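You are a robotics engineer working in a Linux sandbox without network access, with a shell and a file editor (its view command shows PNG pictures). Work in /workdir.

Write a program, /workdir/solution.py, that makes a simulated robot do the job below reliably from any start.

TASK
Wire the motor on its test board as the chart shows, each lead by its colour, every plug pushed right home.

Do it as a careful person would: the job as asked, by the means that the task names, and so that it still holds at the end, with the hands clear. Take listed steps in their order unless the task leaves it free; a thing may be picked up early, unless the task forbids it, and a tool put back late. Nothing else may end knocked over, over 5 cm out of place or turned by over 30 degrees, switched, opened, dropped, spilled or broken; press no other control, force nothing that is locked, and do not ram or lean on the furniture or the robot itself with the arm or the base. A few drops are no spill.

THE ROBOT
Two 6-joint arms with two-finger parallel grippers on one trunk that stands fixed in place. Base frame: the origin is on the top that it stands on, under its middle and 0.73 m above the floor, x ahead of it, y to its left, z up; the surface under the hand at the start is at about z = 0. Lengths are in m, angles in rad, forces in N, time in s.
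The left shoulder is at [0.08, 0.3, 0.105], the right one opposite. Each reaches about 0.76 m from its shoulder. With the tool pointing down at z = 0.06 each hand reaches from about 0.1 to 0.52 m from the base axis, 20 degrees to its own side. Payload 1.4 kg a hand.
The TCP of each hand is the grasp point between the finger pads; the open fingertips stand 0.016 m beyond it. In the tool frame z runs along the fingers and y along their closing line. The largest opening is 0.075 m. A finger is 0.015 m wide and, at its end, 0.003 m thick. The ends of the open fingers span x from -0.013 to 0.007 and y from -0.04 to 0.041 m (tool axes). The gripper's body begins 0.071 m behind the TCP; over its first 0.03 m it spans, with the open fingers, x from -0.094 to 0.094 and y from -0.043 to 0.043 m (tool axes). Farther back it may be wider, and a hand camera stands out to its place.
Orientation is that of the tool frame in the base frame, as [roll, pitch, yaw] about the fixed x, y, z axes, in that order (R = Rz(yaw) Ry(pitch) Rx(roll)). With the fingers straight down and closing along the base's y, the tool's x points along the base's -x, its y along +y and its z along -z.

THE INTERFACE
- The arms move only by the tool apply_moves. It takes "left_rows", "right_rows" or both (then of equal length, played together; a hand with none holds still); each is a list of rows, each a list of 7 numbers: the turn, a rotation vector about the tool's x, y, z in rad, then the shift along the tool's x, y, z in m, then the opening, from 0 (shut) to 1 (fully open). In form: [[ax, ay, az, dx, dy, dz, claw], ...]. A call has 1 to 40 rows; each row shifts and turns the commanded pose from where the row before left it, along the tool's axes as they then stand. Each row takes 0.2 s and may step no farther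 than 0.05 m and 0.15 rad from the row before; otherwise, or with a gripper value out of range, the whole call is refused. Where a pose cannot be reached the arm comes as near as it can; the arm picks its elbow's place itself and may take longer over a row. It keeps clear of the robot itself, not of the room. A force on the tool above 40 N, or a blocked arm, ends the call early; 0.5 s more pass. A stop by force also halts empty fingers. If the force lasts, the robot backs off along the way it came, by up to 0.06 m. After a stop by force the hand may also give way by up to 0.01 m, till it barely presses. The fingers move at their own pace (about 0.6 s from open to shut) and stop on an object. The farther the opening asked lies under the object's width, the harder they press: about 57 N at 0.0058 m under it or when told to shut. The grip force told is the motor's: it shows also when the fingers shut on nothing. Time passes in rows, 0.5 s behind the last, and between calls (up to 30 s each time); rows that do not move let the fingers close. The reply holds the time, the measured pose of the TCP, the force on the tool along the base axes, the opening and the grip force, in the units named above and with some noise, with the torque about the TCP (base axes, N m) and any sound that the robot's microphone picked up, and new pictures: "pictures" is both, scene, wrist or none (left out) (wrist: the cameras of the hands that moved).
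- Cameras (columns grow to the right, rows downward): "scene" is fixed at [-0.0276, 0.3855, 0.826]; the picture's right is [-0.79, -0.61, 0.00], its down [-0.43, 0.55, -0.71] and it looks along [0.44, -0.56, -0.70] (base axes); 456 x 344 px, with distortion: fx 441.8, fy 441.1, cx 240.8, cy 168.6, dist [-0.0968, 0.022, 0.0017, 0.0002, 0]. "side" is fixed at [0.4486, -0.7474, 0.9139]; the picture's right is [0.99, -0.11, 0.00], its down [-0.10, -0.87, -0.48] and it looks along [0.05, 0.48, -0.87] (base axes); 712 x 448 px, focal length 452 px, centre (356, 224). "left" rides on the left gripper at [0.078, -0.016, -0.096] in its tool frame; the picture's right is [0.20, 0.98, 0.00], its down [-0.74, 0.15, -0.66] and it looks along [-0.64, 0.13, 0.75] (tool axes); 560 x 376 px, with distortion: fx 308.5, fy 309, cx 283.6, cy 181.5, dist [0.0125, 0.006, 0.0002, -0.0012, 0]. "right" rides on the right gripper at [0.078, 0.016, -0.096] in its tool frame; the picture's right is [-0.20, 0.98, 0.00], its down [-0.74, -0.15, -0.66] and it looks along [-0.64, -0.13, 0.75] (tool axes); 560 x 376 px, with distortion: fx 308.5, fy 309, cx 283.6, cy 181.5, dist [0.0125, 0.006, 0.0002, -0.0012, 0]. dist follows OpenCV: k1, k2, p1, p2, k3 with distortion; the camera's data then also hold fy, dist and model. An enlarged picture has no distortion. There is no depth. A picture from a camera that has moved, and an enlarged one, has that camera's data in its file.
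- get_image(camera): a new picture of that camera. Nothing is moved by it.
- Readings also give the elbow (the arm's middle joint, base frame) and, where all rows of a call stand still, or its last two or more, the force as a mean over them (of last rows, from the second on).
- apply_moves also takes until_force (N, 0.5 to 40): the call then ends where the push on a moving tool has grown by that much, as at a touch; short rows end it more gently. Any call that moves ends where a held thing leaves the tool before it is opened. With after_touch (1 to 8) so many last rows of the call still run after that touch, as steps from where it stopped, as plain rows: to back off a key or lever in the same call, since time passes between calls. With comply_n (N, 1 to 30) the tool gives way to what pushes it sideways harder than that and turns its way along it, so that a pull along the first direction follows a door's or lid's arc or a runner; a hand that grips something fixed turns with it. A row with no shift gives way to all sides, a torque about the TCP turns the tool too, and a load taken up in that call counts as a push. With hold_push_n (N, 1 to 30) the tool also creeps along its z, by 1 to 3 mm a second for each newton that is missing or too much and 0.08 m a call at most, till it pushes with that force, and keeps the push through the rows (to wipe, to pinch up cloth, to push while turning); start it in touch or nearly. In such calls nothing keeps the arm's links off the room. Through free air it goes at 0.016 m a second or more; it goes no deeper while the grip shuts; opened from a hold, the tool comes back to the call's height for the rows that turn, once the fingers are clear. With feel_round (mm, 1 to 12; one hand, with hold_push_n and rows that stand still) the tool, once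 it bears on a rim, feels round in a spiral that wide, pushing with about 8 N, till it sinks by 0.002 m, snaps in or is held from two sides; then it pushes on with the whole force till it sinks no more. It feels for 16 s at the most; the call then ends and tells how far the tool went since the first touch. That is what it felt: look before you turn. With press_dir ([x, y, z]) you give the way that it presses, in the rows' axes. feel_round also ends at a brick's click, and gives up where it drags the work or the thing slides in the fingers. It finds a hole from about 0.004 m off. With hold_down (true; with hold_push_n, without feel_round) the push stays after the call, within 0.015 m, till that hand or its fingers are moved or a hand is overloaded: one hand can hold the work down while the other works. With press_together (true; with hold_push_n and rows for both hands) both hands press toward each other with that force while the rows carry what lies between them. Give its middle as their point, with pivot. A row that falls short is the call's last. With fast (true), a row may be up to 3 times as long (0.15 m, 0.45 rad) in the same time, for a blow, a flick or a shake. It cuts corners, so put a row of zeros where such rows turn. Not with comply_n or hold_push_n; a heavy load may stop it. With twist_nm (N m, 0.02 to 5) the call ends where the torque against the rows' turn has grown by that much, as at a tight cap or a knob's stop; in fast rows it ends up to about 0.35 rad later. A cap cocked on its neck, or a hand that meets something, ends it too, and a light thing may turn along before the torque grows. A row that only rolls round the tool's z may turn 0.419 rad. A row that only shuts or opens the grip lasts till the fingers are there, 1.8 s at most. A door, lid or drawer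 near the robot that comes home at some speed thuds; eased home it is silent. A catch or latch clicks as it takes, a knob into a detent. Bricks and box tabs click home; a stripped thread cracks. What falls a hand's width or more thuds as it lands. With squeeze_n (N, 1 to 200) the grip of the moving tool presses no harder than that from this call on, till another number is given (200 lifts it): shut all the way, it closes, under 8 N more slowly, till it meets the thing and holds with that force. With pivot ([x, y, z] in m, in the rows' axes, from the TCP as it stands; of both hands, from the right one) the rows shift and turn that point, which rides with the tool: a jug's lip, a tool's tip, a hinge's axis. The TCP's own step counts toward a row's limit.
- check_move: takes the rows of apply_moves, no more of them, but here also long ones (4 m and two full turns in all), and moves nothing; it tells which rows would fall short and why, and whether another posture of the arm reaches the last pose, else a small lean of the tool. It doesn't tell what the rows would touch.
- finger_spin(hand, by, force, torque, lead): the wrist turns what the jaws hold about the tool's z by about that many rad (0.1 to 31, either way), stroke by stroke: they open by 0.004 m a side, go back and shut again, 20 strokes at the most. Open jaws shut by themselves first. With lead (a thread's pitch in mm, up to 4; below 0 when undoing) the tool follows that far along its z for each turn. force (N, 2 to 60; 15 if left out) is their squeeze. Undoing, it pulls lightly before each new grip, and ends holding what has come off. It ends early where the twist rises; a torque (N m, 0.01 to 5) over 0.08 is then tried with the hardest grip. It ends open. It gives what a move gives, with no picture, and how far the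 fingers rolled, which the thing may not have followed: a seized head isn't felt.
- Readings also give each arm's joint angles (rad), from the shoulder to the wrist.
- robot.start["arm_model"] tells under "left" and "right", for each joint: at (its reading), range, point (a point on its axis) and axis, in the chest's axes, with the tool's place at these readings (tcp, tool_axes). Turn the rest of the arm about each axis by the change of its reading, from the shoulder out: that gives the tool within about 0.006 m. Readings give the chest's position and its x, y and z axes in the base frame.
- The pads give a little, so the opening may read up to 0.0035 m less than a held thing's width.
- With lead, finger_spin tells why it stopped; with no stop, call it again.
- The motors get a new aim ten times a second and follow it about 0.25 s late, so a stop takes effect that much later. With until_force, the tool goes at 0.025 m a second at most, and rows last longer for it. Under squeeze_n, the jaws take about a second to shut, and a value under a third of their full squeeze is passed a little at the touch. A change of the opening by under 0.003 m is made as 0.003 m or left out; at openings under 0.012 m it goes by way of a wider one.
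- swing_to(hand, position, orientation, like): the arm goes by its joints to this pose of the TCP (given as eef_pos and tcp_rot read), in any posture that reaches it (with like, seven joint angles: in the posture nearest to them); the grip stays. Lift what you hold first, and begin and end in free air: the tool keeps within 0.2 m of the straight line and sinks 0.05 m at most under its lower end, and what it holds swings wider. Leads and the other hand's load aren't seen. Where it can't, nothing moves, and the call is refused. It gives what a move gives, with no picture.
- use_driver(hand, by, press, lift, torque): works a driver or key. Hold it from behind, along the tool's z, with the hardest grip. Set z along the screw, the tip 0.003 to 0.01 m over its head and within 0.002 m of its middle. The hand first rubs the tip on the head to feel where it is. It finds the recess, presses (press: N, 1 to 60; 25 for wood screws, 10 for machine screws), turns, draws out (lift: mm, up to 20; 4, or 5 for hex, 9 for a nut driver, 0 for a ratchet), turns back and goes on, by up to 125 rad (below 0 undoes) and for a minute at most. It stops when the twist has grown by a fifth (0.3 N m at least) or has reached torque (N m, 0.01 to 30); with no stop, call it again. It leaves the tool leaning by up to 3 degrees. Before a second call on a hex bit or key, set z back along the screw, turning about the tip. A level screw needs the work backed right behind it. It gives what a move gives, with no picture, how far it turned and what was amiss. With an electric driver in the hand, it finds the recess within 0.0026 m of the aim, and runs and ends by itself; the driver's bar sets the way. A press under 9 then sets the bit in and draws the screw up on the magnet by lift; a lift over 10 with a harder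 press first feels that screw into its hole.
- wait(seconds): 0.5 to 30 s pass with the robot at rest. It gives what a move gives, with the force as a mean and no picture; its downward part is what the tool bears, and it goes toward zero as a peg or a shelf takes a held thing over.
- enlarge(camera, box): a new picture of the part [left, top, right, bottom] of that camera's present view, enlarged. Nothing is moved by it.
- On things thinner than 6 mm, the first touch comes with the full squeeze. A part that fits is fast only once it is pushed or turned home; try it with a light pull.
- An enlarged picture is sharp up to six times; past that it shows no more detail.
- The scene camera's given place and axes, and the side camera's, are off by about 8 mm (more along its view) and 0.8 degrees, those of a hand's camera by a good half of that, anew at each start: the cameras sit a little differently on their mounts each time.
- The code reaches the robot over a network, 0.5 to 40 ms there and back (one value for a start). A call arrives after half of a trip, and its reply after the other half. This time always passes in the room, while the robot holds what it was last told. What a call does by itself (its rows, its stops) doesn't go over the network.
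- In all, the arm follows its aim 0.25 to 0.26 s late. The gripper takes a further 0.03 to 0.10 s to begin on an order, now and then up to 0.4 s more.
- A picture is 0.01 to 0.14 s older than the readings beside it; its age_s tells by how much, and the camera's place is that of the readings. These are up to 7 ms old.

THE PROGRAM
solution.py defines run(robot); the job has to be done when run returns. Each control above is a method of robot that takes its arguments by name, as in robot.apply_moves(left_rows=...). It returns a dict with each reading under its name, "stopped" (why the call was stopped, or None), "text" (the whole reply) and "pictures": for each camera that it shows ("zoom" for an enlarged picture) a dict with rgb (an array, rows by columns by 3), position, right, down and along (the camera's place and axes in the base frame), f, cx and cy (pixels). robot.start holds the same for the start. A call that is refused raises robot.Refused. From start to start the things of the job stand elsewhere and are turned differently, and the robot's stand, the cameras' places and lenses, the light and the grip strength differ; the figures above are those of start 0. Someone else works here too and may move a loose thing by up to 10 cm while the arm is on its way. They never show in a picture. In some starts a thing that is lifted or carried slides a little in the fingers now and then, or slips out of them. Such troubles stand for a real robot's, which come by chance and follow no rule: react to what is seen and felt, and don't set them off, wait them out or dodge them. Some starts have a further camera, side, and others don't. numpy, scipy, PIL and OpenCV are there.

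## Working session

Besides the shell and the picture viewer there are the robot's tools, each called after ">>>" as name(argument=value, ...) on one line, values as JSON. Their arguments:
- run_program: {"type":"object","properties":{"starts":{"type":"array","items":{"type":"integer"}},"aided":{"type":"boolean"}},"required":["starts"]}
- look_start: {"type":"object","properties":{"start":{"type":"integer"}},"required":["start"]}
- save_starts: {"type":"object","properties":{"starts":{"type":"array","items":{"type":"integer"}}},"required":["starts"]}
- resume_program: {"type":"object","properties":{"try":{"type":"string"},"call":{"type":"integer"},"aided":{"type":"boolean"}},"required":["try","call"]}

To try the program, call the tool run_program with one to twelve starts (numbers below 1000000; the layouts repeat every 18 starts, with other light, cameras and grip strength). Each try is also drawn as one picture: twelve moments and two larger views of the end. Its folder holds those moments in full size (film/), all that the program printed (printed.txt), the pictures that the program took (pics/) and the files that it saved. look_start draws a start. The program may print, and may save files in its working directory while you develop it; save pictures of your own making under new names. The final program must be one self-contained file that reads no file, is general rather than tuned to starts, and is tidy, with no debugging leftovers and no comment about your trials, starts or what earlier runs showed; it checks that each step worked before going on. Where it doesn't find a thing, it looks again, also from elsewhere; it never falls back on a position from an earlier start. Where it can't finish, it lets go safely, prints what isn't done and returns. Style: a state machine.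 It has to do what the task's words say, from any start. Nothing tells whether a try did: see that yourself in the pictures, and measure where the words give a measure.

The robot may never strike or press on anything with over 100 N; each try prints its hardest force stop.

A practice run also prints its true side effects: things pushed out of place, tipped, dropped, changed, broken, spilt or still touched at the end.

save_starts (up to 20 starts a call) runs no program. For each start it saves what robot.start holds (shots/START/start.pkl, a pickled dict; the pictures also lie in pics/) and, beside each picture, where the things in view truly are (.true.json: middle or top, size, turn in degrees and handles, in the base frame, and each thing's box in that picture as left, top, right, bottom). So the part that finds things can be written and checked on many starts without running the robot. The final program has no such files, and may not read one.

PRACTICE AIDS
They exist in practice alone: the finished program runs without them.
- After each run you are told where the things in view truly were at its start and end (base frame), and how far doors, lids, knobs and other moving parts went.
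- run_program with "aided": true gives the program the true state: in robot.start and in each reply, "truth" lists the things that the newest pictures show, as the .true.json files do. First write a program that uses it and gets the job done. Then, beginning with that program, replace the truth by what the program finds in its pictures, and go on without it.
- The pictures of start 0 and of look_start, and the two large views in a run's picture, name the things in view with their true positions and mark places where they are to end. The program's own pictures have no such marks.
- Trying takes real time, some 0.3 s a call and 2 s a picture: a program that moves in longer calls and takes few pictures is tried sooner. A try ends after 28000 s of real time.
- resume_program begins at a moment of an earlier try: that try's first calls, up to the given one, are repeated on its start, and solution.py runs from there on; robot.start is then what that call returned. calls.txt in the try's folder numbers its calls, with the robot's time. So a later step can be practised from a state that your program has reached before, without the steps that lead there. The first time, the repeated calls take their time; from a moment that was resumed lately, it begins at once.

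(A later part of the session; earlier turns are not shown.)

View /workdir/w/a.png

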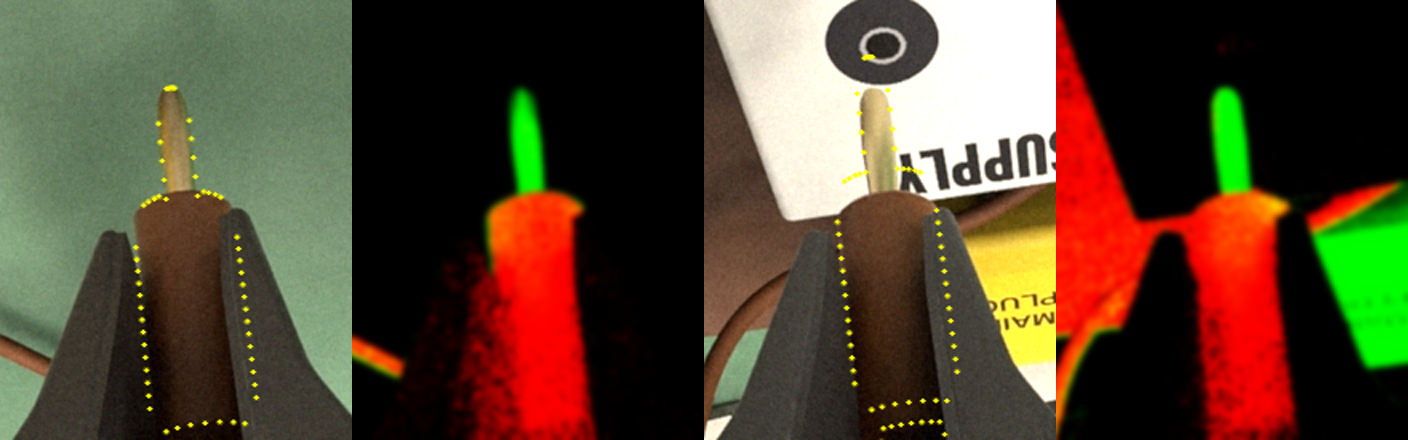

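```bash
cd /workdir; ls; wc -l s/*.py w/*.py; cat w/mk.sh; cat w/o.py
```

```text
pics
runs
s
shots
solution.py
start0
w
   109 s/a_geo.py
    75 s/b_view.py
   144 s/c_board.py
    55 s/d_room.py
   258 s/e_arm.py
   102 s/f_calib.py
   211 s/g_plugs.py
   145 s/h_plans.py
   568 s/i_job.py
    21 w/b2.py
    27 w/ba.py
    14 w/base.py
     8 w/c.py
    25 w/c1.py
    10 w/c2.py
    44 w/dev.py
    21 w/e1.py
    23 w/e2.py
    21 w/e3.py
     9 w/e4.py
     4 w/ed.py
    40 w/ex.py
    61 w/ex2.py
    20 w/f.py
   158 w/g_old.py
   145 w/h_old.py
   390 w/i_old.py
    20 w/k1.py
    16 w/k2.py
    12 w/k3.py
    10 w/k4.py
    33 w/kin.py
    22 w/lib.py
     1 w/model.py
    21 w/mont.py
     1 w/o.py
     8 w/t.py
     7 w/t1.py
    27 w/t10.py
     6 w/t11.py
    12 w/t12.py
    12 w/t13.py
    10 w/t14.py
    14 w/t2.py
    23 w/t3.py
    26 w/t4.py
    11 w/t5.py
    22 w/t6.py
     7 w/t7.py
     2 w/t8.py
    29 w/t9.py
   128 w/vis.py
   118 w/vis2.py
    56 w/x1.py
    16 w/x2.py
    79 w/x3.py
    27 w/x4.py
    25 w/x5.py
     6 w/x6.py
    15 w/x7.py
    70 w/xbase.py
  3600 total
#!/bin/bash
cd /workdir; cat s/*.py w/dev.py "$@" > solution.py
STOP=5
```

```bash
cd /workdir; cat s/a_geo.py s/b_view.py s/c_board.py
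```

```text
import numpy as np
import cv2
from scipy import ndimage as ndi
from scipy.optimize import least_squares
from scipy.spatial.transform import Rotation as Rot

UP = np.array([0., 0., 1.])
rad, deg = np.radians, np.degrees


# ---------------------------------------------------------------- geometry
def rotv(v):
    return cv2.Rodrigues(np.asarray(v, float))[0]


def logr(R):
    return Rot.from_matrix(R).as_rotvec()


def frame(R=np.eye(3), p=(0, 0, 0)):
    T = np.eye(4)
    T[:3, :3], T[:3, 3] = R, p
    return T


def twist(x):
    return frame(rotv(x[3:6]), x[:3])


def flat(x, y, yaw, z=0.):
    return twist([x, y, z, 0, 0, yaw])


def inv(T):
    return frame(T[:3, :3].T, -T[:3, :3].T @ T[:3, 3])


def ap(T, P):
    return np.asarray(P) @ T[:3, :3].T + T[:3, 3]


def shifted(T, d):
    return frame(T[:3, :3], T[:3, 3] + d)


def unit(v):
    return np.asarray(v, float) / np.linalg.norm(v, axis=-1, keepdims=True)


def heading(a):
    return np.array([np.cos(a), np.sin(a), 0.])


def bearing(v):
    return np.arctan2(v[1], v[0])


def wrap(a):
    return (a + np.pi) % (2 * np.pi) - np.pi


def ramp(x, a, b):
    return np.clip((x - a) / (b - a), 0, 1)


def attitude(side, tilt):
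    """Tool axes with the camera toward the bearing `side`, leant by `tilt` so that the camera sinks."""
    return rotv(UP * (side + np.pi)) @ rotv([0, -tilt, 0]) @ np.diag([-1., 1., -1.])


# -------------------------------------------------------------- kinematics
SHOULDER, UPPER, FORE, WRIST = (.02, .105), .264, (.245, .06), .074
FLANGE = frame([[0, 0, 1], [0, 1, 0], [-1, 0, 0]], (.1663, 0, -.044))
LINKS = np.array([(0, 0, 0), (SHOULDER[0], 0, SHOULDER[1]), (0, 0, UPPER), (FORE[0], 0, FORE[1]), (WRIST, 0, 0), (0, 0, 0)])
AXES = np.eye(3)[[2, 1, 1, 1, 2, 0]]
Q_LOW = np.array([-2.58, -1.535, -1.535, -1.535, -1.535, -2.059])
Q_HIGH = np.array([2.58, 2.059, 1.483, 1.535, 1.535, 2.059])
ELBOW_STRAIGHT = -.9
STIFFNESS = np.array([80., 80., 80., 15., 10., 10.])


def chain(base, q):
    """Tool pose, joint places and joint axes at the joint angles q."""
    R, p, places, axes = np.eye(3), np.array(base, float), [], []
    for link, axis, angle in zip(LINKS, AXES, q):
        p = p + R @ link
        places.append(p)
        axes.append(R @ axis)
        R = R @ rotv(axis * angle)
    return frame(R, p) @ FLANGE, np.array(places), np.array(axes)


def solve(base, T):
    """Joint angles for a tool pose, and the room left to the nearest limit (below 0: out of reach)."""
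    x, z = T[:3, 0], T[:3, 2]
    w = T[:3, 3] - base - FLANGE[0, 3] * z + FLANGE[2, 3] * x
    yaw = bearing(w)
    out, left = heading(yaw), heading(yaw + np.pi / 2)
    side, pitch = np.arcsin(np.clip(z @ left, -1, 1)), np.arctan2(-z[2], z @ out)
    r = w @ out - WRIST * np.cos(pitch) - SHOULDER[0]
    h = w[2] + WRIST * np.sin(pitch) - SHOULDER[1]
    fore, span = np.hypot(*FORE), np.hypot(r, h)
    bend = np.arccos(np.clip((span ** 2 - UPPER ** 2 - fore ** 2) / (2 * UPPER * fore), -1, 1))
    shoulder = np.arctan2(r, h) - np.arctan2(fore * np.sin(bend), UPPER + fore * np.cos(bend))
    elbow = bend - np.arctan2(*FORE)
    normal = out * np.sin(pitch) + UP * np.cos(pitch)
    roll = np.arctan2(x @ np.cross(normal, z), -x @ normal)
    q = np.array([yaw, shoulder, elbow, wrap(pitch - shoulder - elbow), side, roll])
    return q, min((q - Q_LOW).min(), (Q_HIGH - q).min(), 10 * (UPPER + fore - span))


# ---------------------------------------------------------------- pictures
class View:
    """One picture with its lens data and the camera's pose T (x right, y down, z along the view)."""

    def __init__(self, picture):
        self.rgb = self.whole = np.asarray(picture['rgb']).astype(np.float32)
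        self.size = np.array(self.rgb.shape[1::-1])
        self.f = np.array([picture['f'], picture.get('fy', picture['f'])])
        self.centre = np.array([picture['cx'], picture['cy']])
        self.dist = np.array(picture.get('dist', np.zeros(5)), float)
        axes = np.c_[picture['right'], picture['down'], picture['along']]
        self.T = frame(Rot.from_matrix(axes).as_matrix(), picture['position'])

    def project(self, P):
        """Pixels of points that are given in the camera's axes; far outside for those not ahead of it."""
        n = P[..., :2] / np.maximum(P[..., 2:], 1e-3)
        x, y = np.moveaxis(np.clip(n, -1.5, 1.5), -1, 0)
        r, (k1, k2, p1, p2, k3) = x * x + y * y, self.dist
        g = 1 + r * (k1 + r * (k2 + r * k3))
        bent = np.stack([x * g + 2 * p1 * x * y + p2 * (r + 2 * x * x), y * g + p1 * (r + 2 * y * y) + 2 * p2 * x * y], -1)
        return np.where(P[..., 2:] > .01, self.centre + self.f * bent, -1e3)

    def pixels(self, P):
        return self.project(ap(inv(self.T), P))

    def rays(self, uv):
        lens = np.array([[self.f[0], 0, self.centre[0]], [0, self.f[1], self.centre[1]], [0, 0, 1]])
        flat_points = cv2.undistortPoints(np.reshape(uv, (-1, 1, 2)).astype(float), lens, self.dist)[:, 0]
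        return unit(np.c_[flat_points, np.ones(len(flat_points))]) @ self.T[:3, :3].T

    def hide(self, groups):
        """Blank what lies behind groups of balls (place in the camera's axes and radius)."""
        mask = np.zeros(self.rgb.shape[:2], np.uint8)
        for balls in groups:
            rim = balls[:, None, :3] + balls[:, None, 3:] * np.array([heading(a) for a in np.arange(8) * np.pi / 4])
            cv2.fillConvexPoly(mask, cv2.convexHull(self.project(rim[rim[..., 2] > .01]).astype(np.int32)), 1)
        self.rgb = np.where(mask[..., None] > 0, np.float32(np.nan), self.whole)

    def holds(self, uv, margin=0):
        return ((uv >= margin) & (uv <= self.size - 1 - margin)).all(-1)

    def sample(self, uv, image=None):
        """Colours at a two-dimensional array of pixels; NaN outside the picture."""
        uv = uv.astype(np.float32)
        return cv2.remap(self.rgb if image is None else image, uv[..., 0], uv[..., 1], cv2.INTER_LINEAR,
                         borderMode=cv2.BORDER_CONSTANT, borderValue=(np.nan,) * 4)


def grid(x0, x1, y0, y1, step, z):
    X, Y = np.meshgrid(np.arange(x0, x1, step), np.arange(y0, y1, step))
    return np.stack([X, Y, np.full_like(X, z)], -1)


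# hue and its width in degrees, and the range over which the colour's strength comes to count
TINTS = dict(red=(-3, 14, .35, .6), brown=(-38, 16, .12, .24), blue=(128, 16, .3, .5), green=(-138, 16, .52, .76),
             gold=(-70, 22, .08, .18), yellow=(-85, 18, .6, 1.), wood=(-25, 22, .2, .35))


def likeness(rgb, colour):
    """How much each pixel looks like a colour, from 0 to 1."""
    rgb = np.nan_to_num(rgb)
    c, bright = np.log(rgb + 4), rgb.max(-1)
    a, b = c[..., 0] - c[..., 1] - .02, c[..., 2] - c[..., 1] + .06
    strength = np.hypot(a, b)
    if colour == 'white':
        return ramp(strength, .2, .1) * ramp(bright, 55, 85)
    hue, width, faint, full = TINTS[colour]
    like = ramp(np.abs(wrap(np.arctan2(b, a) - rad(hue))), rad(1.7 * width), rad(width)) * ramp(strength, faint, full)
    if colour == 'brown':
        like *= ramp(strength, 1.1, .9)
    if colour == 'gold':
        like *= ramp(bright, 45, 90)
    return like.astype(np.float32)


# --------------------------------------------------------------- the board
# Its own axes: x from the supply block to the capacitor's block, y from the sockets to the motor.
TOP, DISC = .05, .008
SOCKETS = dict(L=(-.1090, .0097), N=(-.1090, -.0354), PE=(-.1090, -.0805), U1=(-.0377, -.0354), U2=(-.0377, -.0805),
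               E=(.0069, -.0805), Z1=(.0516, -.0354), Z2=(.0516, -.0805), C1=(.1258, -.0354), C2=(.1258, -.0805))
BLOCKS = [(-.1561, -.0863, -.1054, .0449), (-.0608, .0742, -.1054, .0047), (.0977, .1544, -.1054, .0047)]
PLATE, MAINS = (-.165, .165, -.115, .115), (-.146, -.097, .062, .102)
HOLES = np.array([(x, y, TOP) for x, y in SOCKETS.values()])


def inside(P, box, margin=0.):
    return (P[..., 0] > box[0] - margin) & (P[..., 0] < box[1] + margin) & (P[..., 1] > box[2] - margin) & (P[..., 1] < box[3] + margin)


def search_board(view, step=.004):
    """The board's rough pose from its white blocks, yellow box and dark plate, and how well they match."""
    G = grid(-.15, .95, -.8, .8, step, TOP)
    top = view.sample(view.pixels(G), cv2.GaussianBlur(view.rgb, (0, 0), .7))
    bright = np.nan_to_num(top).min(-1)
    maps = [(likeness(top, 'white') * ramp(bright, 70, 130)).astype(np.float32), likeness(top, 'yellow'), likeness(top, 'wood')]
    T = grid(-.22, .2201, -.22, .2201, step, 0)
    best = (0, None)
    for yaw in rad(np.arange(0, 360, 4)):
        P = T @ rotv(UP * yaw)
        blocks = sum(inside(P, b) for b in BLOCKS) > 0
        rim = ~blocks & (sum(inside(P, b, .03) for b in BLOCKS) > 0)
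        box, plate = inside(P, MAINS), inside(P, PLATE) & ~blocks
        masks = blocks / blocks.sum() - rim / rim.sum(), .4 * box / box.sum(), .6 * plate / plate.sum() - .6 * blocks / blocks.sum()
        score = sum(cv2.filter2D(m, -1, k.astype(np.float32), borderType=cv2.BORDER_CONSTANT) for m, k in zip(maps, masks))
        i = np.unravel_index(score.argmax(), score.shape)
        if score[i] > best[0]:
            best = (score[i], flat(*G[i][:2], yaw))
    return best


def find_discs(view, CB, step=.0015):
    """Socket discs (dark in blue on a white block) near the board as expected, in the board's plane."""
    G = grid(-.24, .24, -.2, .12, step, TOP)
    top = view.sample(view.project(ap(CB, G)))
    blue = np.nan_to_num(top[..., 2])
    K = grid(-.012, .0121, -.012, .0121, step, 0)
    r, angle = np.hypot(K[..., 0], K[..., 1]), np.arctan2(K[..., 1], K[..., 0])

    def mean(mask):
        return cv2.filter2D(blue, -1, (mask / mask.sum()).astype(np.float32))

    sectors = [np.cos(angle - k * np.pi / 3) > .86 for k in range(6)]
    within = np.max([mean((r > .003) & (r < .0062) & s) for s in sectors], 0)
    around = np.sort([mean((r > .0095) & (r < .012) & s) for s in sectors], 0)[1]
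    score = cv2.GaussianBlur((around - within) / (around + within + 20), (0, 0), 1.)
    peaks = (score == ndi.maximum_filter(score, 11)) & (score > .14)
    order = np.argsort(-score[peaks])[:16]
    return G[peaks][order], cv2.blur(likeness(top, 'yellow'), (7, 7))[peaks][order] > .3


def match_discs(view, CB, slack):
    """Correct the board's pose before the camera by the discs seen; `slack` is how far off it may be."""
    found, yellow = find_discs(view, CB)
    seen, holes = found[:, :2] @ [1, 1j], HOLES[:, :2] @ [1, 1j]
    alike = np.array([name in ('PE', 'E') for name in SOCKETS])[:, None] == yellow
    pairs, best = np.argwhere(alike), (2.2, None)
    for n, (a, i) in enumerate(pairs):
        for b, j in pairs[n + 1:]:
            if a == b or i == j or abs(seen[i] - holes[a]) > 1.5 * slack:
                continue
            turn = (seen[j] - seen[i]) / (holes[b] - holes[a])
            if abs(turn - 1) > 4 * slack:
                continue
            miss = np.where(alike, np.abs((seen[i] + turn * (holes - holes[a]))[:, None] - seen), 1)
            score = np.clip(1 - (miss.min(1) / .012) ** 2, 0, 1).sum() - .5 * (abs(seen[i] - holes[a]) / slack) ** 2
            if score > best[0]:
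                best = (score, miss)
    if best[1] is None:
        return None
    used = best[1].min(1) < .012
    rays = unit(ap(CB, found[best[1].argmin(1)[used]]))

    def misses(x):
        P = ap(twist(x) @ CB, HOLES[used])
        return np.r_[np.cross(rays, P).ravel() / .001, x / (slack * np.array([.4, .4, .4, 1.6, 1.6, 1.6]))]

    return twist(least_squares(misses, np.zeros(6), loss='soft_l1', x_scale=.01).x) @ CB


def board_edges():
    """Points on the rims of discs and blocks, their normals toward the white side, and their socket or -1."""
    rows = []
    for k, hole in enumerate(HOLES):
        rows += [(hole + DISC * heading(a), heading(a), k) for a in np.arange(20) * np.pi / 10]
    for x0, x1, y0, y1 in BLOCKS:
        corners = np.array([(x0, y0, TOP), (x1, y0, TOP), (x1, y1, TOP), (x0, y1, TOP)]) - .0009 * UP
        for p, q in zip(corners, np.roll(corners, -1, 0)):
            count = int(np.linalg.norm(q - p) / .008)
            rows += [(p + (q - p) * (i + .5) / count, np.cross(UP, unit(q - p)), -1) for i in range(count)]
    return [np.array(column) for column in zip(*rows)]


EDGE, EDGE_NORMAL, EDGE_SOCKET = board_edges()


def steepest(profiles, places, width):
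    """Where each profile rises most steeply, and its values on both sides of that place."""
    step, count = places[1] - places[0], len(places)
    w = max(1, int(round(width / step)))
    slope = ndi.gaussian_filter1d(profiles, .6 * w, axis=1, order=1)
    i, n = slope[:, w + 1:-w - 1].argmax(1) + w + 1, np.arange(len(profiles))
    a, b, c = slope[n, i - 1], slope[n, i], slope[n, i + 1]
    where = places[i] + step * np.clip(.5 * (a - c) / np.minimum(a - 2 * b + c, -1e-6), -1, 1)
    return where, profiles[n, np.maximum(i - 2 * w, 0)], profiles[n, np.minimum(i + 2 * w, count - 1)]


def trace_edges(view, CB, reach):
    """How far each rim point lies off along its normal in the picture, and whether it is seen."""
    places = np.linspace(-reach - .0012, reach + .0012, 41)
    blue = view.sample(view.project(ap(CB, EDGE[:, None] + EDGE_NORMAL[:, None] * places[:, None])))[..., 2]
    seen = np.isfinite(blue).all(1)
    off, dark, light = steepest(np.nan_to_num(blue), places, .0008)
    contrast = (light - dark) / (light + dark + 10)
    seen &= contrast > np.where(EDGE_SOCKET >= 0, .2, .08)
    if seen.any():
        seen &= light > .5 * np.percentile(light[seen], 70)
    return off, seen


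def fit_edges(view, CB, spread, reaches=(.004, .003, .002, .0015)):
    """Refine the board's pose before the camera; returns it, its covariance, and how much of each disc's rim agrees."""
    prior, firm = CB, np.diag(1 / (spread * np.array([1, 1, 1, 4, 4, 4])) ** 2)
    for reach in reaches:
        off, seen = trace_edges(view, CB, reach)
        rays = ap(CB, EDGE + EDGE_NORMAL * off[:, None])[seen]
        for _ in range(5):
            P = ap(CB, EDGE[seen])
            planes = unit(np.cross(rays, np.cross(UP, EDGE_NORMAL[seen]) @ CB[:3, :3].T))
            miss, J = (P * planes).sum(1), np.c_[planes, np.cross(P, planes)]
            noise = np.maximum(.6 * P[:, 2] / view.f[0], .0002)
            weight = np.where(EDGE_SOCKET[seen] >= 0, 1, .3) / noise ** 2 / (1 + (miss / (noise * reach / .001)) ** 2) ** 2
            moved = CB @ inv(prior)
            pull = firm @ np.r_[moved[:3, 3], logr(moved[:3, :3])]
            covariance = np.linalg.inv(J.T @ (J * weight[:, None]) + firm)
            CB = twist(-covariance @ (J.T @ (weight * miss) + pull)) @ CB
    agreeing = EDGE_SOCKET[seen][np.abs(miss) < 1.5 * noise]
    return CB, covariance, np.bincount(agreeing[agreeing >= 0], minlength=len(HOLES)) / 20
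```

```bash
cd /workdir; cat s/d_room.py s/e_arm.py s/f_calib.py
```

```text
# ---------------------------------------------------------------- the room
CHART_SIZE, CHART_LEAN = (.42, .3), rad(30)
CHART_FACE = twist([0, 0, .005, np.pi / 2 - CHART_LEAN, 0, 0])
FINGER = np.array([(.002, .002, .012, .004), (-.004, .004, -.002, .008), (-.003, .008, -.022, .011), (-.024, .006, -.025, .008),
                   (-.008, .014, -.05, .015), (-.045, .01, -.045, .012), (-.075, .012, -.06, .015)])
PALM = np.array([(x, y, -.088, .02) for x in (-.075, -.045, -.01) for y in (-.025, .025)] +
                [(-.044, 0, -.125, .035), (-.044, 0, -.17, .035), (.035, 0, -.125, .012), (.06, 0, -.11, .014)])


def solid(T, box, top, bottom=0., rounding=0.):
    """An upright box in the frame T, with its sides swollen by `rounding`."""
    low, high = np.array([box[0], box[2], bottom]), np.array([box[1], box[3], top])
    return np.r_[inv(T @ frame(p=(low + high) / 2))[:3].ravel(), (high - low) / 2, rounding]


def post(T, at, radius, top):
    return solid(T, (at[0], at[0], at[1], at[1]), top, rounding=radius)


def cube(at, half):
    return solid(frame(p=at), (-half, half, -half, half), half, -half)


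def board_solids(B):
    return [solid(B, PLATE, .018), solid(B, MAINS, .047), solid(B, (-.048, .06, .03, .11), .097), solid(B, (-.072, -.04, .065, .075), .062),
            post(B, (.125, .067), .017, .087)] + [solid(B, block, TOP) for block in BLOCKS]


def chart_solids(C):
    half = CHART_SIZE[0] / 2
    return [solid(C @ CHART_FACE, (-half, half, 0, CHART_SIZE[1]), 0, -.01), solid(C, (-half, half, 0, .195), .008),
            solid(C, (-half + .03, half - .03, .08, .195), .14)]


def distances(solids, P):
    """From each point to the nearest solid."""
    M = solids[:, :12].reshape(-1, 3, 4)
    d = np.maximum(np.abs(M[:, :, :3] @ P.T + M[:, :, 3:]) - solids[:, 12:15, None], 0)
    return np.hypot(np.maximum(np.hypot(d[:, 0], d[:, 1]) - solids[:, 15:], 0), d[:, 2]).min(0)


def cast(eye, rays, solids):
    """Where rays that point downward meet the solids or the table."""
    P = eye + 0 * rays
    for _ in range(50):
        P = P + rays * np.minimum(distances(solids, P), P[:, 2] / -rays[:, 2])[:, None]
    return P


def fingers(gap):
    """Balls (place and radius) that stand for the two fingers, tip first."""
    one = FINGER + [0, gap / 2, 0, 0]
    return np.stack([one, one * [1, -1, 1, 1]], 1).reshape(-1, 4)


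# ----------------------------------------------------------------- the arm
class Trouble(Exception):
    """A step did not work out."""


FULL_GAP, FINGERTIP = .075, np.array([.0055, .0018, .016])
MASSES = np.array([1.1, .7, .45, .37, .9])
SAG = np.array([0, .0035, .002, .007, .02, 0])
FRICTION = np.array([[-.004, -.018, -.014, -.011, -.013, -.011], [.005, .012, .01, .013, .013, .013]])
JERKINESS = np.array([.0012, .004, .003, .0025, .002, .002])
SUBSETS = np.array([[k >> j & 1 for j in range(6)] for k in range(1, 64)], bool)


def weight_torques(q):
    T, P, axes = chain(np.zeros(3), q)
    centres = np.array([(P[1] + P[2]) / 2, .3 * P[2] + .7 * P[3], (P[3] + P[4]) / 2, P[4], ap(T, [-.04, 0, -.11])])
    borne = np.triu(np.ones((6, 5)), -1) * MASSES * 9.8
    levers = borne @ centres - borne.sum(1)[:, None] * P
    return axes[:, 1] * levers[:, 0] - axes[:, 0] * levers[:, 1]


class Arm:
    """One arm. Its q and T are the true ones as far as calibration knows them; `read` and `aim` are the motors'."""

    def __init__(self, robot, hand):
        self.robot, self.hand = robot, hand
        self.base = np.array([.06, .3 if hand == 'left' else -.3, 0.])
        self.offset, self.sag, self.lag, self.spring = np.zeros(6), SAG, FRICTION.copy(), np.zeros(6)
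        self.note(robot.start)
        self.lens = View(robot.start['pictures'][hand])
        self.given_mount = inv(self.read_pose) @ self.lens.T
        self.mount, self.aim, self.gap, self.load = self.given_mount, None, self.span, np.zeros((0, 4))

    def note(self, reply):
        self.reply = reply
        self.read_pose = frame(Rot.from_euler('xyz', reply[self.hand + '_tcp_rot']).as_matrix(), reply[self.hand + '_eef_pos'])
        self.read = solve(self.base, self.read_pose)[0]
        self.span, self.squeeze = reply[self.hand + '_finger_gap'], reply[self.hand + '_gripper_force']

    def error(self, q):
        return self.offset + self.sag * weight_torques(q)

    @property
    def q(self):
        return self.read + self.error(self.read + self.offset)

    @property
    def T(self):
        return self.pose(self.q)

    def pose(self, q):
        return chain(self.base, q)[0]

    def reach(self, T, margin=.04):
        """Joint angles for a tool pose, or None."""
        q = solve(self.base, T)[0]
        motors = q - self.error(q) if q[2] > ELBOW_STRAIGHT else q + 9
        return q if min((motors - Q_LOW).min(), (Q_HIGH - motors).min()) > margin else None

    def lean(self, T, point=np.zeros(3)):
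        """Joint angles that bring a point of the tool where T has it, leaning outward as little as need be."""
        at = ap(T, point)
        for tilt in rad(np.arange(0, 110, 3)):
            R = rotv(heading(bearing(at - self.base) - np.pi / 2) * tilt) @ T[:3, :3]
            q = self.reach(frame(R, at - R @ point))
            if q is not None:
                return q
        return None

    @property
    def eye(self):
        return ap(self.T, self.mount[:3, 3])

    def look(self, at=None, width=.09):
        """A picture of the hand's camera, enlarged round the point `at` of the tool if one is given."""
        if at is None:
            view = View(self.robot.get_image(camera=self.hand)['pictures'][self.hand])
        else:
            P = ap(inv(self.mount), at)
            if not self.lens.holds(self.lens.project(P), -20):
                raise Trouble('what is to be looked at is out of sight')
            half = self.lens.size / self.lens.size[0] * self.lens.f[0] * width / P[2] / 2
            half *= min(1, (self.lens.size / half).min() / 2)
            middle = np.clip(self.lens.project(P), half, self.lens.size - half)
            view = View(self.robot.enlarge(camera=self.hand, box=np.r_[middle - half, middle + half].astype(int).tolist())['pictures']['zoom'])
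        view.T = self.T @ self.mount
        balls = np.r_[fingers(self.span), PALM[:6]]
        balls[:, :3] = ap(inv(self.mount), balls[:, :3])
        view.hide([balls[:-6:2], balls[1:-6:2], balls[-6:]])
        return view

    # ---- motion
    def anchor(self):
        """Make the commanded pose the one that the arm has now."""
        self.aim, self.spring = self.read.copy(), np.zeros(6)
        self.note(self.robot.swing_to(hand=self.hand, position=self.read_pose[:3, 3].tolist(),
                                      orientation=Rot.from_matrix(self.read_pose[:3, :3]).as_euler('xyz').tolist()))

    def send(self, aims, pace=1., rest=2, **options):
        """Command the motors through these joint angles."""
        if self.aim is None:
            self.anchor()
        rows, claw = [], float(np.clip(self.gap / FULL_GAP, 0, 1))
        for aim in np.clip(np.reshape(aims, (-1, 6)), Q_LOW + .002, Q_HIGH - .002):
            count = 1
            while True:
                poses = [self.pose(q) for q in np.linspace(self.aim, aim, count + 1)]
                steps = np.array([[*logr(d[:3, :3]), *d[:3, 3], claw] for d in (inv(a) @ b for a, b in zip(poses, poses[1:]))])
                excess = max(np.linalg.norm(steps[:, :3], axis=1).max() / .12, np.linalg.norm(steps[:, 3:6], axis=1).max() / .035) / pace
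                if excess <= 1:
                    break
                count = max(count + 1, int(count * excess))
            rows, self.aim = rows + steps.tolist(), aim
        rows += [[0.] * 6 + [claw]] * rest
        heard, astray = '', False
        for i in range(0, len(rows), 40):
            call = {self.hand + '_rows': rows[i:i + 40]}
            try:
                astray |= len(aims) > 0 and 'fall short' in self.robot.check_move(**call)['text']
                self.note(self.robot.apply_moves(**call, **options))
            except self.robot.Refused as why:
                self.aim = None
                raise Trouble(f'a move was refused: {why}')
            heard += self.reply['text']
            if self.reply['stopped']:
                self.aim = None
                raise Trouble(f'a move was stopped: {self.reply["stopped"]}')
        if astray:
            P('  ASTRAY', self.robot.calls)  #D
            self.aim = None
        return heard

    def bend(self, q, point, force):
        """How far the motors' aim must lie ahead for a point of the tool to push with a force."""
        T, places, axes = chain(self.base, q)
        return np.cross(axes, ap(T, point) - places) @ force / STIFFNESS

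    def follow(self, way, push=None, point=np.zeros(3), **options):
        """Go through joint angles, with each motor's aim ahead by as much as its friction holds it back.

        `push` gives for each of them a force that the arm's springs are to put on `point` of the tool."""
        if self.aim is None:
            self.anchor()
        start = at = self.read
        aims, lead, sense = [], self.aim - at - self.spring, np.zeros(6)
        lead = np.clip(lead, self.lag[0] - .015, self.lag[1] + .015)
        for q, force in zip(way, np.broadcast_to(np.zeros(3) if push is None else push, (len(way), 3))):
            step = q - self.error(q) - at
            sense = np.where(np.abs(step) > .001, np.sign(step), sense)
            ahead = np.where(sense > 0, self.lag[1], np.where(sense < 0, self.lag[0], lead))
            ahead = np.where((np.abs(step) < .015) & (sense * lead > sense * ahead), lead, ahead)
            aims += [at + ahead + self.spring] * bool(np.abs(ahead - lead).max() > .01)
            self.spring = self.bend(q, point, force)
            at, lead = at + step, ahead
            aims.append(at + lead + self.spring)
        heard = self.send(aims, **options)
        if push is None and self.aim is not None:
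            behind = self.aim - self.read
            if (behind < FRICTION[0] - .02).any() or (behind > FRICTION[1] + .02).any():
                self.aim = None
            else:
                behind = np.clip(behind, FRICTION - .012, FRICTION + .012)
                self.lag += .3 * (behind - self.lag) * [sense < 0, sense > 0] * (np.abs(self.read - start) > .01)
        return heard

    def miss(self, T, point, lever):
        now = self.T
        return np.r_[ap(T, point) - ap(now, point), lever * logr(T[:3, :3] @ now[:3, :3].T)]

    def settle(self, T, point, within=.001, lever=.04, upright=1., tries=8):
        """Bring a point of the tool where T has it, by those joints that can be trusted with the step."""
        weights = np.array([1, 1, upright, 1, 1, 1])
        for _ in range(tries):
            miss = weights * self.miss(T, point, lever)
            if np.linalg.norm(miss) < within:
                break
            now, places, axes = chain(self.base, self.q)
            J = weights[:, None] * np.r_[np.cross(axes, ap(now, point) - places).T, lever * axes.T]
            steps = np.linalg.pinv(J * SUBSETS[:, None], 1e-3) @ miss
            risk = ((steps @ J.T - miss) ** 2).sum(1) + SUBSETS @ (JERKINESS ** 2 * (J ** 2).sum(0))
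            self.follow([self.q + steps[risk.argmin()]], rest=1)
        return np.linalg.norm(weights * self.miss(T, point, lever))

    def line(self, T, point=np.zeros(3), step=.015):
        """Joint angles along the straight way of a point of the tool to the pose T."""
        now = self.T
        a, b, turn = ap(now, point), ap(T, point), logr(T[:3, :3] @ now[:3, :3].T)
        way = []
        for t in np.linspace(0, 1, 2 + int(np.linalg.norm(b - a) / step + np.linalg.norm(turn) / .2))[1:]:
            R = rotv(t * turn) @ now[:3, :3]
            way.append(self.lean(frame(R, a + t * (b - a) - R @ point), point))
        if any(q is None for q in way):
            raise Trouble('a straight way is out of reach')
        return way

    def grip(self, gap, force=200):
        self.gap = gap
        self.send([], rest=5, squeeze_n=force)

    # ---- keeping clear
    def balls(self, q, gap, laden=True):
        """Balls that stand for fingers, load, hand and links, and how many of them ride with the tool."""
        T, P, axes = chain(self.base, q)
        tool = np.r_[fingers(gap), self.load[:None if laden else 0], PALM, [(.087, self.mount[1, 3], -.106, .018)]]
        elbow = P[2] + rotv(axes[2] * (q[1] + q[2])) @ UP * FORE[1]
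        links = np.r_[[P[4] + .07 * axes[4], P[4], P[3]], np.linspace(P[3], elbow, 5)[1:], np.linspace(P[2], P[1], 4)[:2]]
        return np.r_[np.c_[ap(T, tool[:, :3]), tool[:, 3]], np.c_[links, np.full(len(links), .042)]], len(tool)

    def own_room(self, balls):
        """The least clearance of some balls from the arm's own base."""
        P = balls[:, :3] - self.base
        return (np.hypot(np.maximum(np.hypot(P[:, 0], P[:, 1]) - .07, 0), np.maximum(P[:, 2] - .17, 0)) - balls[:, 3]).min()

    def room(self, q, solids, gap=None, floor=0., laden=True):
        """The least clearance of the arm from the solids, the table and its own base. Fingertips may come down to `floor`."""
        balls, count = self.balls(q, max(self.gap, self.span) if gap is None else gap, laden)
        above = balls[:, 2] - np.where(np.arange(len(balls)) < 8, floor, 0)
        return min((np.minimum(distances(solids, balls[:, :3]), above) - balls[:, 3]).min(), self.own_room(balls[:count]))

    def route(self, goal, solids, margin=.015, floor=.01, leash=None):
        """A short way to the joint angles `goal` that keeps clear of the solids and within the `leash` (a place and a length)."""
        ends = [self.q, goal]
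        least = [self.room(q, solids, floor=floor) - .003 for q in ends]
        spots = [self.pose(q)[:3, 3] for q in ends]
        slack = leash and max(leash[1], *np.linalg.norm(spots - leash[0], axis=1) + .015)

        def clear(a, b, widening):
            for t in np.random.default_rng(0).permutation(np.linspace(0, 1, 3 + int(np.abs(b - a).max() / .035))):
                q = a + t * (b - a)
                at = self.pose(q)[:3, 3]
                need = min(margin, *(room + widening * np.linalg.norm(at - spot) for room, spot in zip(least, spots)))
                if self.room(q, solids, floor=floor) < need or leash and np.linalg.norm(at - leash[0]) > slack:
                    return False
            return True

        def length(way):
            marks = np.array([ap(self.pose(q), [(0, 0, 0), (.08, 0, -.1), (-.04, 0, -.2)]) for q in way])
            return np.linalg.norm(np.diff(marks, axis=0), axis=2).sum()

        def exits(q, widening):
            T = self.pose(q)
            home = unit((self.base - T[:3, 3]) * [1, 1, 0])
            stops = [self.lean(shifted(T, d * way)) for d in (.03, .07, .12, .18) for way in (UP, -T[:3, 2], UP + home)]
            stops += [self.lean(shifted(T, .1 * way + .05 * UP)) for way in (np.cross(UP, home), np.cross(home, UP), -home)]
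            return [[]] + [[stop] for stop in stops if stop is not None and clear(q, stop, widening)]

        folded = [[[(ends[0][0] + goal[0]) / 2, -.4, .35, 1.1, 0, (ends[0][5] + goal[5]) / 2]],
                  [[ends[0][0], -.4, .35, 1.1, 0, ends[0][5]], [goal[0], -.4, .35, 1.1, 0, goal[5]]]]
        for widening in (.15, .02, 0):
            if clear(*ends, widening):
                return [goal]
            first, last = (exits(q, widening) for q in ends)
            for way in sorted((np.array([ends[0], *a, *middle, *b, goal]) for a in first for b in last for middle in [[]] + folded), key=length):
                if all(clear(a, b, widening) for a, b in zip(way, way[1:])):
                    return list(way[1:])
        raise Trouble('no clear way')


# ------------------------------------------------------------- calibration
def find_fingertips(views, mount, gap):
    """Pixels of the two fingertips: they stay dark in all views while the background changes. None if unclear."""
    bright = cv2.GaussianBlur(np.percentile([view.whole.max(-1) for view in views], 85, axis=0), (0, 0), .7)
    tips = []
    for side in (-1, 1):
        ends = (FINGERTIP + [(0, gap / 2, 0), (-.005, gap / 2 + .004, -.03)]) * [1, side, 1]
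        (u, v), (_, low) = views[0].project(ap(inv(mount), ends)).astype(int)
        corner = np.maximum([u - 35, v - 28], 0)
        patch = bright[corner[1]:low + 6, corner[0]:u + 35]
        dark, light = np.percentile(patch[-12:], 15), np.median(patch[:6])
        labels = ndi.label(patch < min((dark + light) / 2, 1.5 * dark + 15))[0]
        if light < 1.5 * dark or not labels[-1].any():
            return None
        rows, columns = np.nonzero(labels == np.bincount(labels[-1][labels[-1] > 0]).argmax())
        if rows.min() < 2:
            return None
        tips.append(corner + [columns[rows <= rows.min() + 2].mean(), rows.min() - .5])
    return np.array(tips)


def calibrate(arm, sights, B, firmness):
    """Fit the joints' offsets, the links' sag, the camera's seat and the board's pose to the sights of the board."""
    views = [view for _, view, _, _ in sights]
    tips = find_fingertips(views, arm.given_mount, FULL_GAP) if len(sights) > 4 else None
    spread = np.r_[[.05] * 6, .0003, .003, .003, .006, .015, .01, [.004] * 3, [.009] * 3, firmness, firmness, 3 * firmness]
    jitter = np.diag(np.array([.0006] * 3 + [.002] * 3) ** 2)
    whiten = [np.linalg.inv(np.linalg.cholesky(4 * covariance + jitter)) for _, _, _, covariance in sights]

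    def misses(x):
        arm.offset, arm.sag, arm.mount = x[:6], SAG + x[6:12], arm.given_mount @ twist(x[12:18])
        out = []
        for (read, _, CB, _), W in zip(sights, whiten):
            D = inv(arm.pose(read + arm.error(read + arm.offset)) @ arm.mount) @ B @ flat(*x[18:]) @ inv(CB)
            out.append(W @ np.r_[D[:3, 3], logr(D[:3, :3])])
        if tips is not None:
            ends = (FINGERTIP + [0, FULL_GAP / 2, 0]) * [(1, -1, 1), (1, 1, 1)]
            out.append((views[0].project(ap(inv(arm.mount), ends)) - tips).ravel() / .8)
        out = np.concatenate(out)
        return np.r_[out / (1 + (out / 4) ** 2) ** .25, x / spread]

    x = least_squares(misses, np.zeros(21), x_scale=spread, ftol=1e-4).x
    return B @ flat(*x[18:]), np.sqrt(np.mean(misses(x)[:6 * len(sights)] ** 2)), tips is not None


# --------------------------------------------------------------- the chart
COLOURS = ('brown', 'blue', 'green', 'red', 'white')
DOTS = np.c_[1.231 * HOLES[:, 0], .207 + 1.05 * HOLES[:, 1], np.zeros(len(HOLES))]


def chart_marks():
    """Points of the chart's face by what is printed there: dots, the legend's patches and bare paper."""
    ring = np.array([heading(a) for a in rad([-135, -45])])
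    patches = [(u + du, .055, 0) for u in (-.16, -.08, 0, .08) for du in (-.033, .033)]
    paper = [(u, v, 0) for u in (-.203, .206) for v in (.02, .09, .15, .22)] + [(u, .077, 0) for u in np.arange(-.18, .19, .06)]
    return DOTS, np.array(patches), np.r_[paper, (DOTS[:, None] + .016 * ring).reshape(-1, 3)]


def search_chart(views, B):
    """The pose of the chart, which stands behind the board, and how well it matches."""
    maps = []
    for view in views:
        rgb = cv2.GaussianBlur(view.rgb, (0, 0), .8)
        level = np.nanpercentile(rgb.min(-1), 95)
        vivid = np.ptp(np.log(rgb + 8), axis=-1)
        paper = ramp(rgb.min(-1) / level, .45, .7) * ramp(vivid, .35, .2)
        near_paper = cv2.blur(np.nan_to_num(paper), (25, 25)) > .25
        maps.append([ramp(rgb.max(-1) / level, .6, .35) * near_paper, ramp(vivid, .35, .6) * near_paper, paper])
    best = np.array([0, .17, 0])
    for steps, counts in (((.008, .008, .04), (16, 10, 8)), ((.002, .002, .008), (5, 5, 5))):
        guesses = best + (np.indices(2 * np.array(counts) + 1).reshape(3, -1).T - counts) * steps
        cos, sin = np.cos(guesses[:, 2:]), np.sin(guesses[:, 2:])
        score = 0
        for k, marks in enumerate(chart_marks()):
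            x, y, z = ap(CHART_FACE, marks).T
            P = ap(B, np.stack([guesses[:, :1] + cos * x - sin * y, guesses[:, 1:2] + sin * x + cos * y, 0 * cos + z], -1))
            values = np.array([view.sample(view.pixels(P), m[k].astype(np.float32)) for view, m in zip(views, maps)])
            score = score + (np.nansum(values, 0) / (np.isfinite(values).sum(0) + .1)).mean(1) / 3
        best = guesses[score.argmax()]
    return score.max(), B @ flat(*best)


def read_chart(views, C):
    """For each colour the two sockets that its line joins on the chart; None if that is not plain to see."""
    around = np.array([(r * heading(a) + s * heading(a + np.pi / 2)) for a in np.arange(4) * np.pi / 2
                       for s in np.linspace(-.005, .005, 9) for r in (.012, .015, .018)])
    P = ap(C @ CHART_FACE, DOTS[:, None] + around)
    evidence = np.zeros((len(DOTS), 4))
    for view in views:
        rgb = view.sample(view.pixels(P))
        lines = [likeness(rgb, colour).reshape(len(DOTS), -1, 3).mean(2).max(1) for colour in COLOURS[:4]]
        evidence = np.maximum(evidence, np.transpose(lines))
    wiring, left = {}, list(SOCKETS)
    for k, colour in enumerate(COLOURS[:4]):
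        order = np.argsort(-evidence[:, k])
        wiring[colour] = [list(SOCKETS)[i] for i in order[:2]]
        if evidence[order[1], k] < evidence[order[2], k] + .25 or not set(wiring[colour]) <= set(left):
            return None
        left = [name for name in left if name not in wiring[colour]]
    return {**wiring, 'white': left}
```

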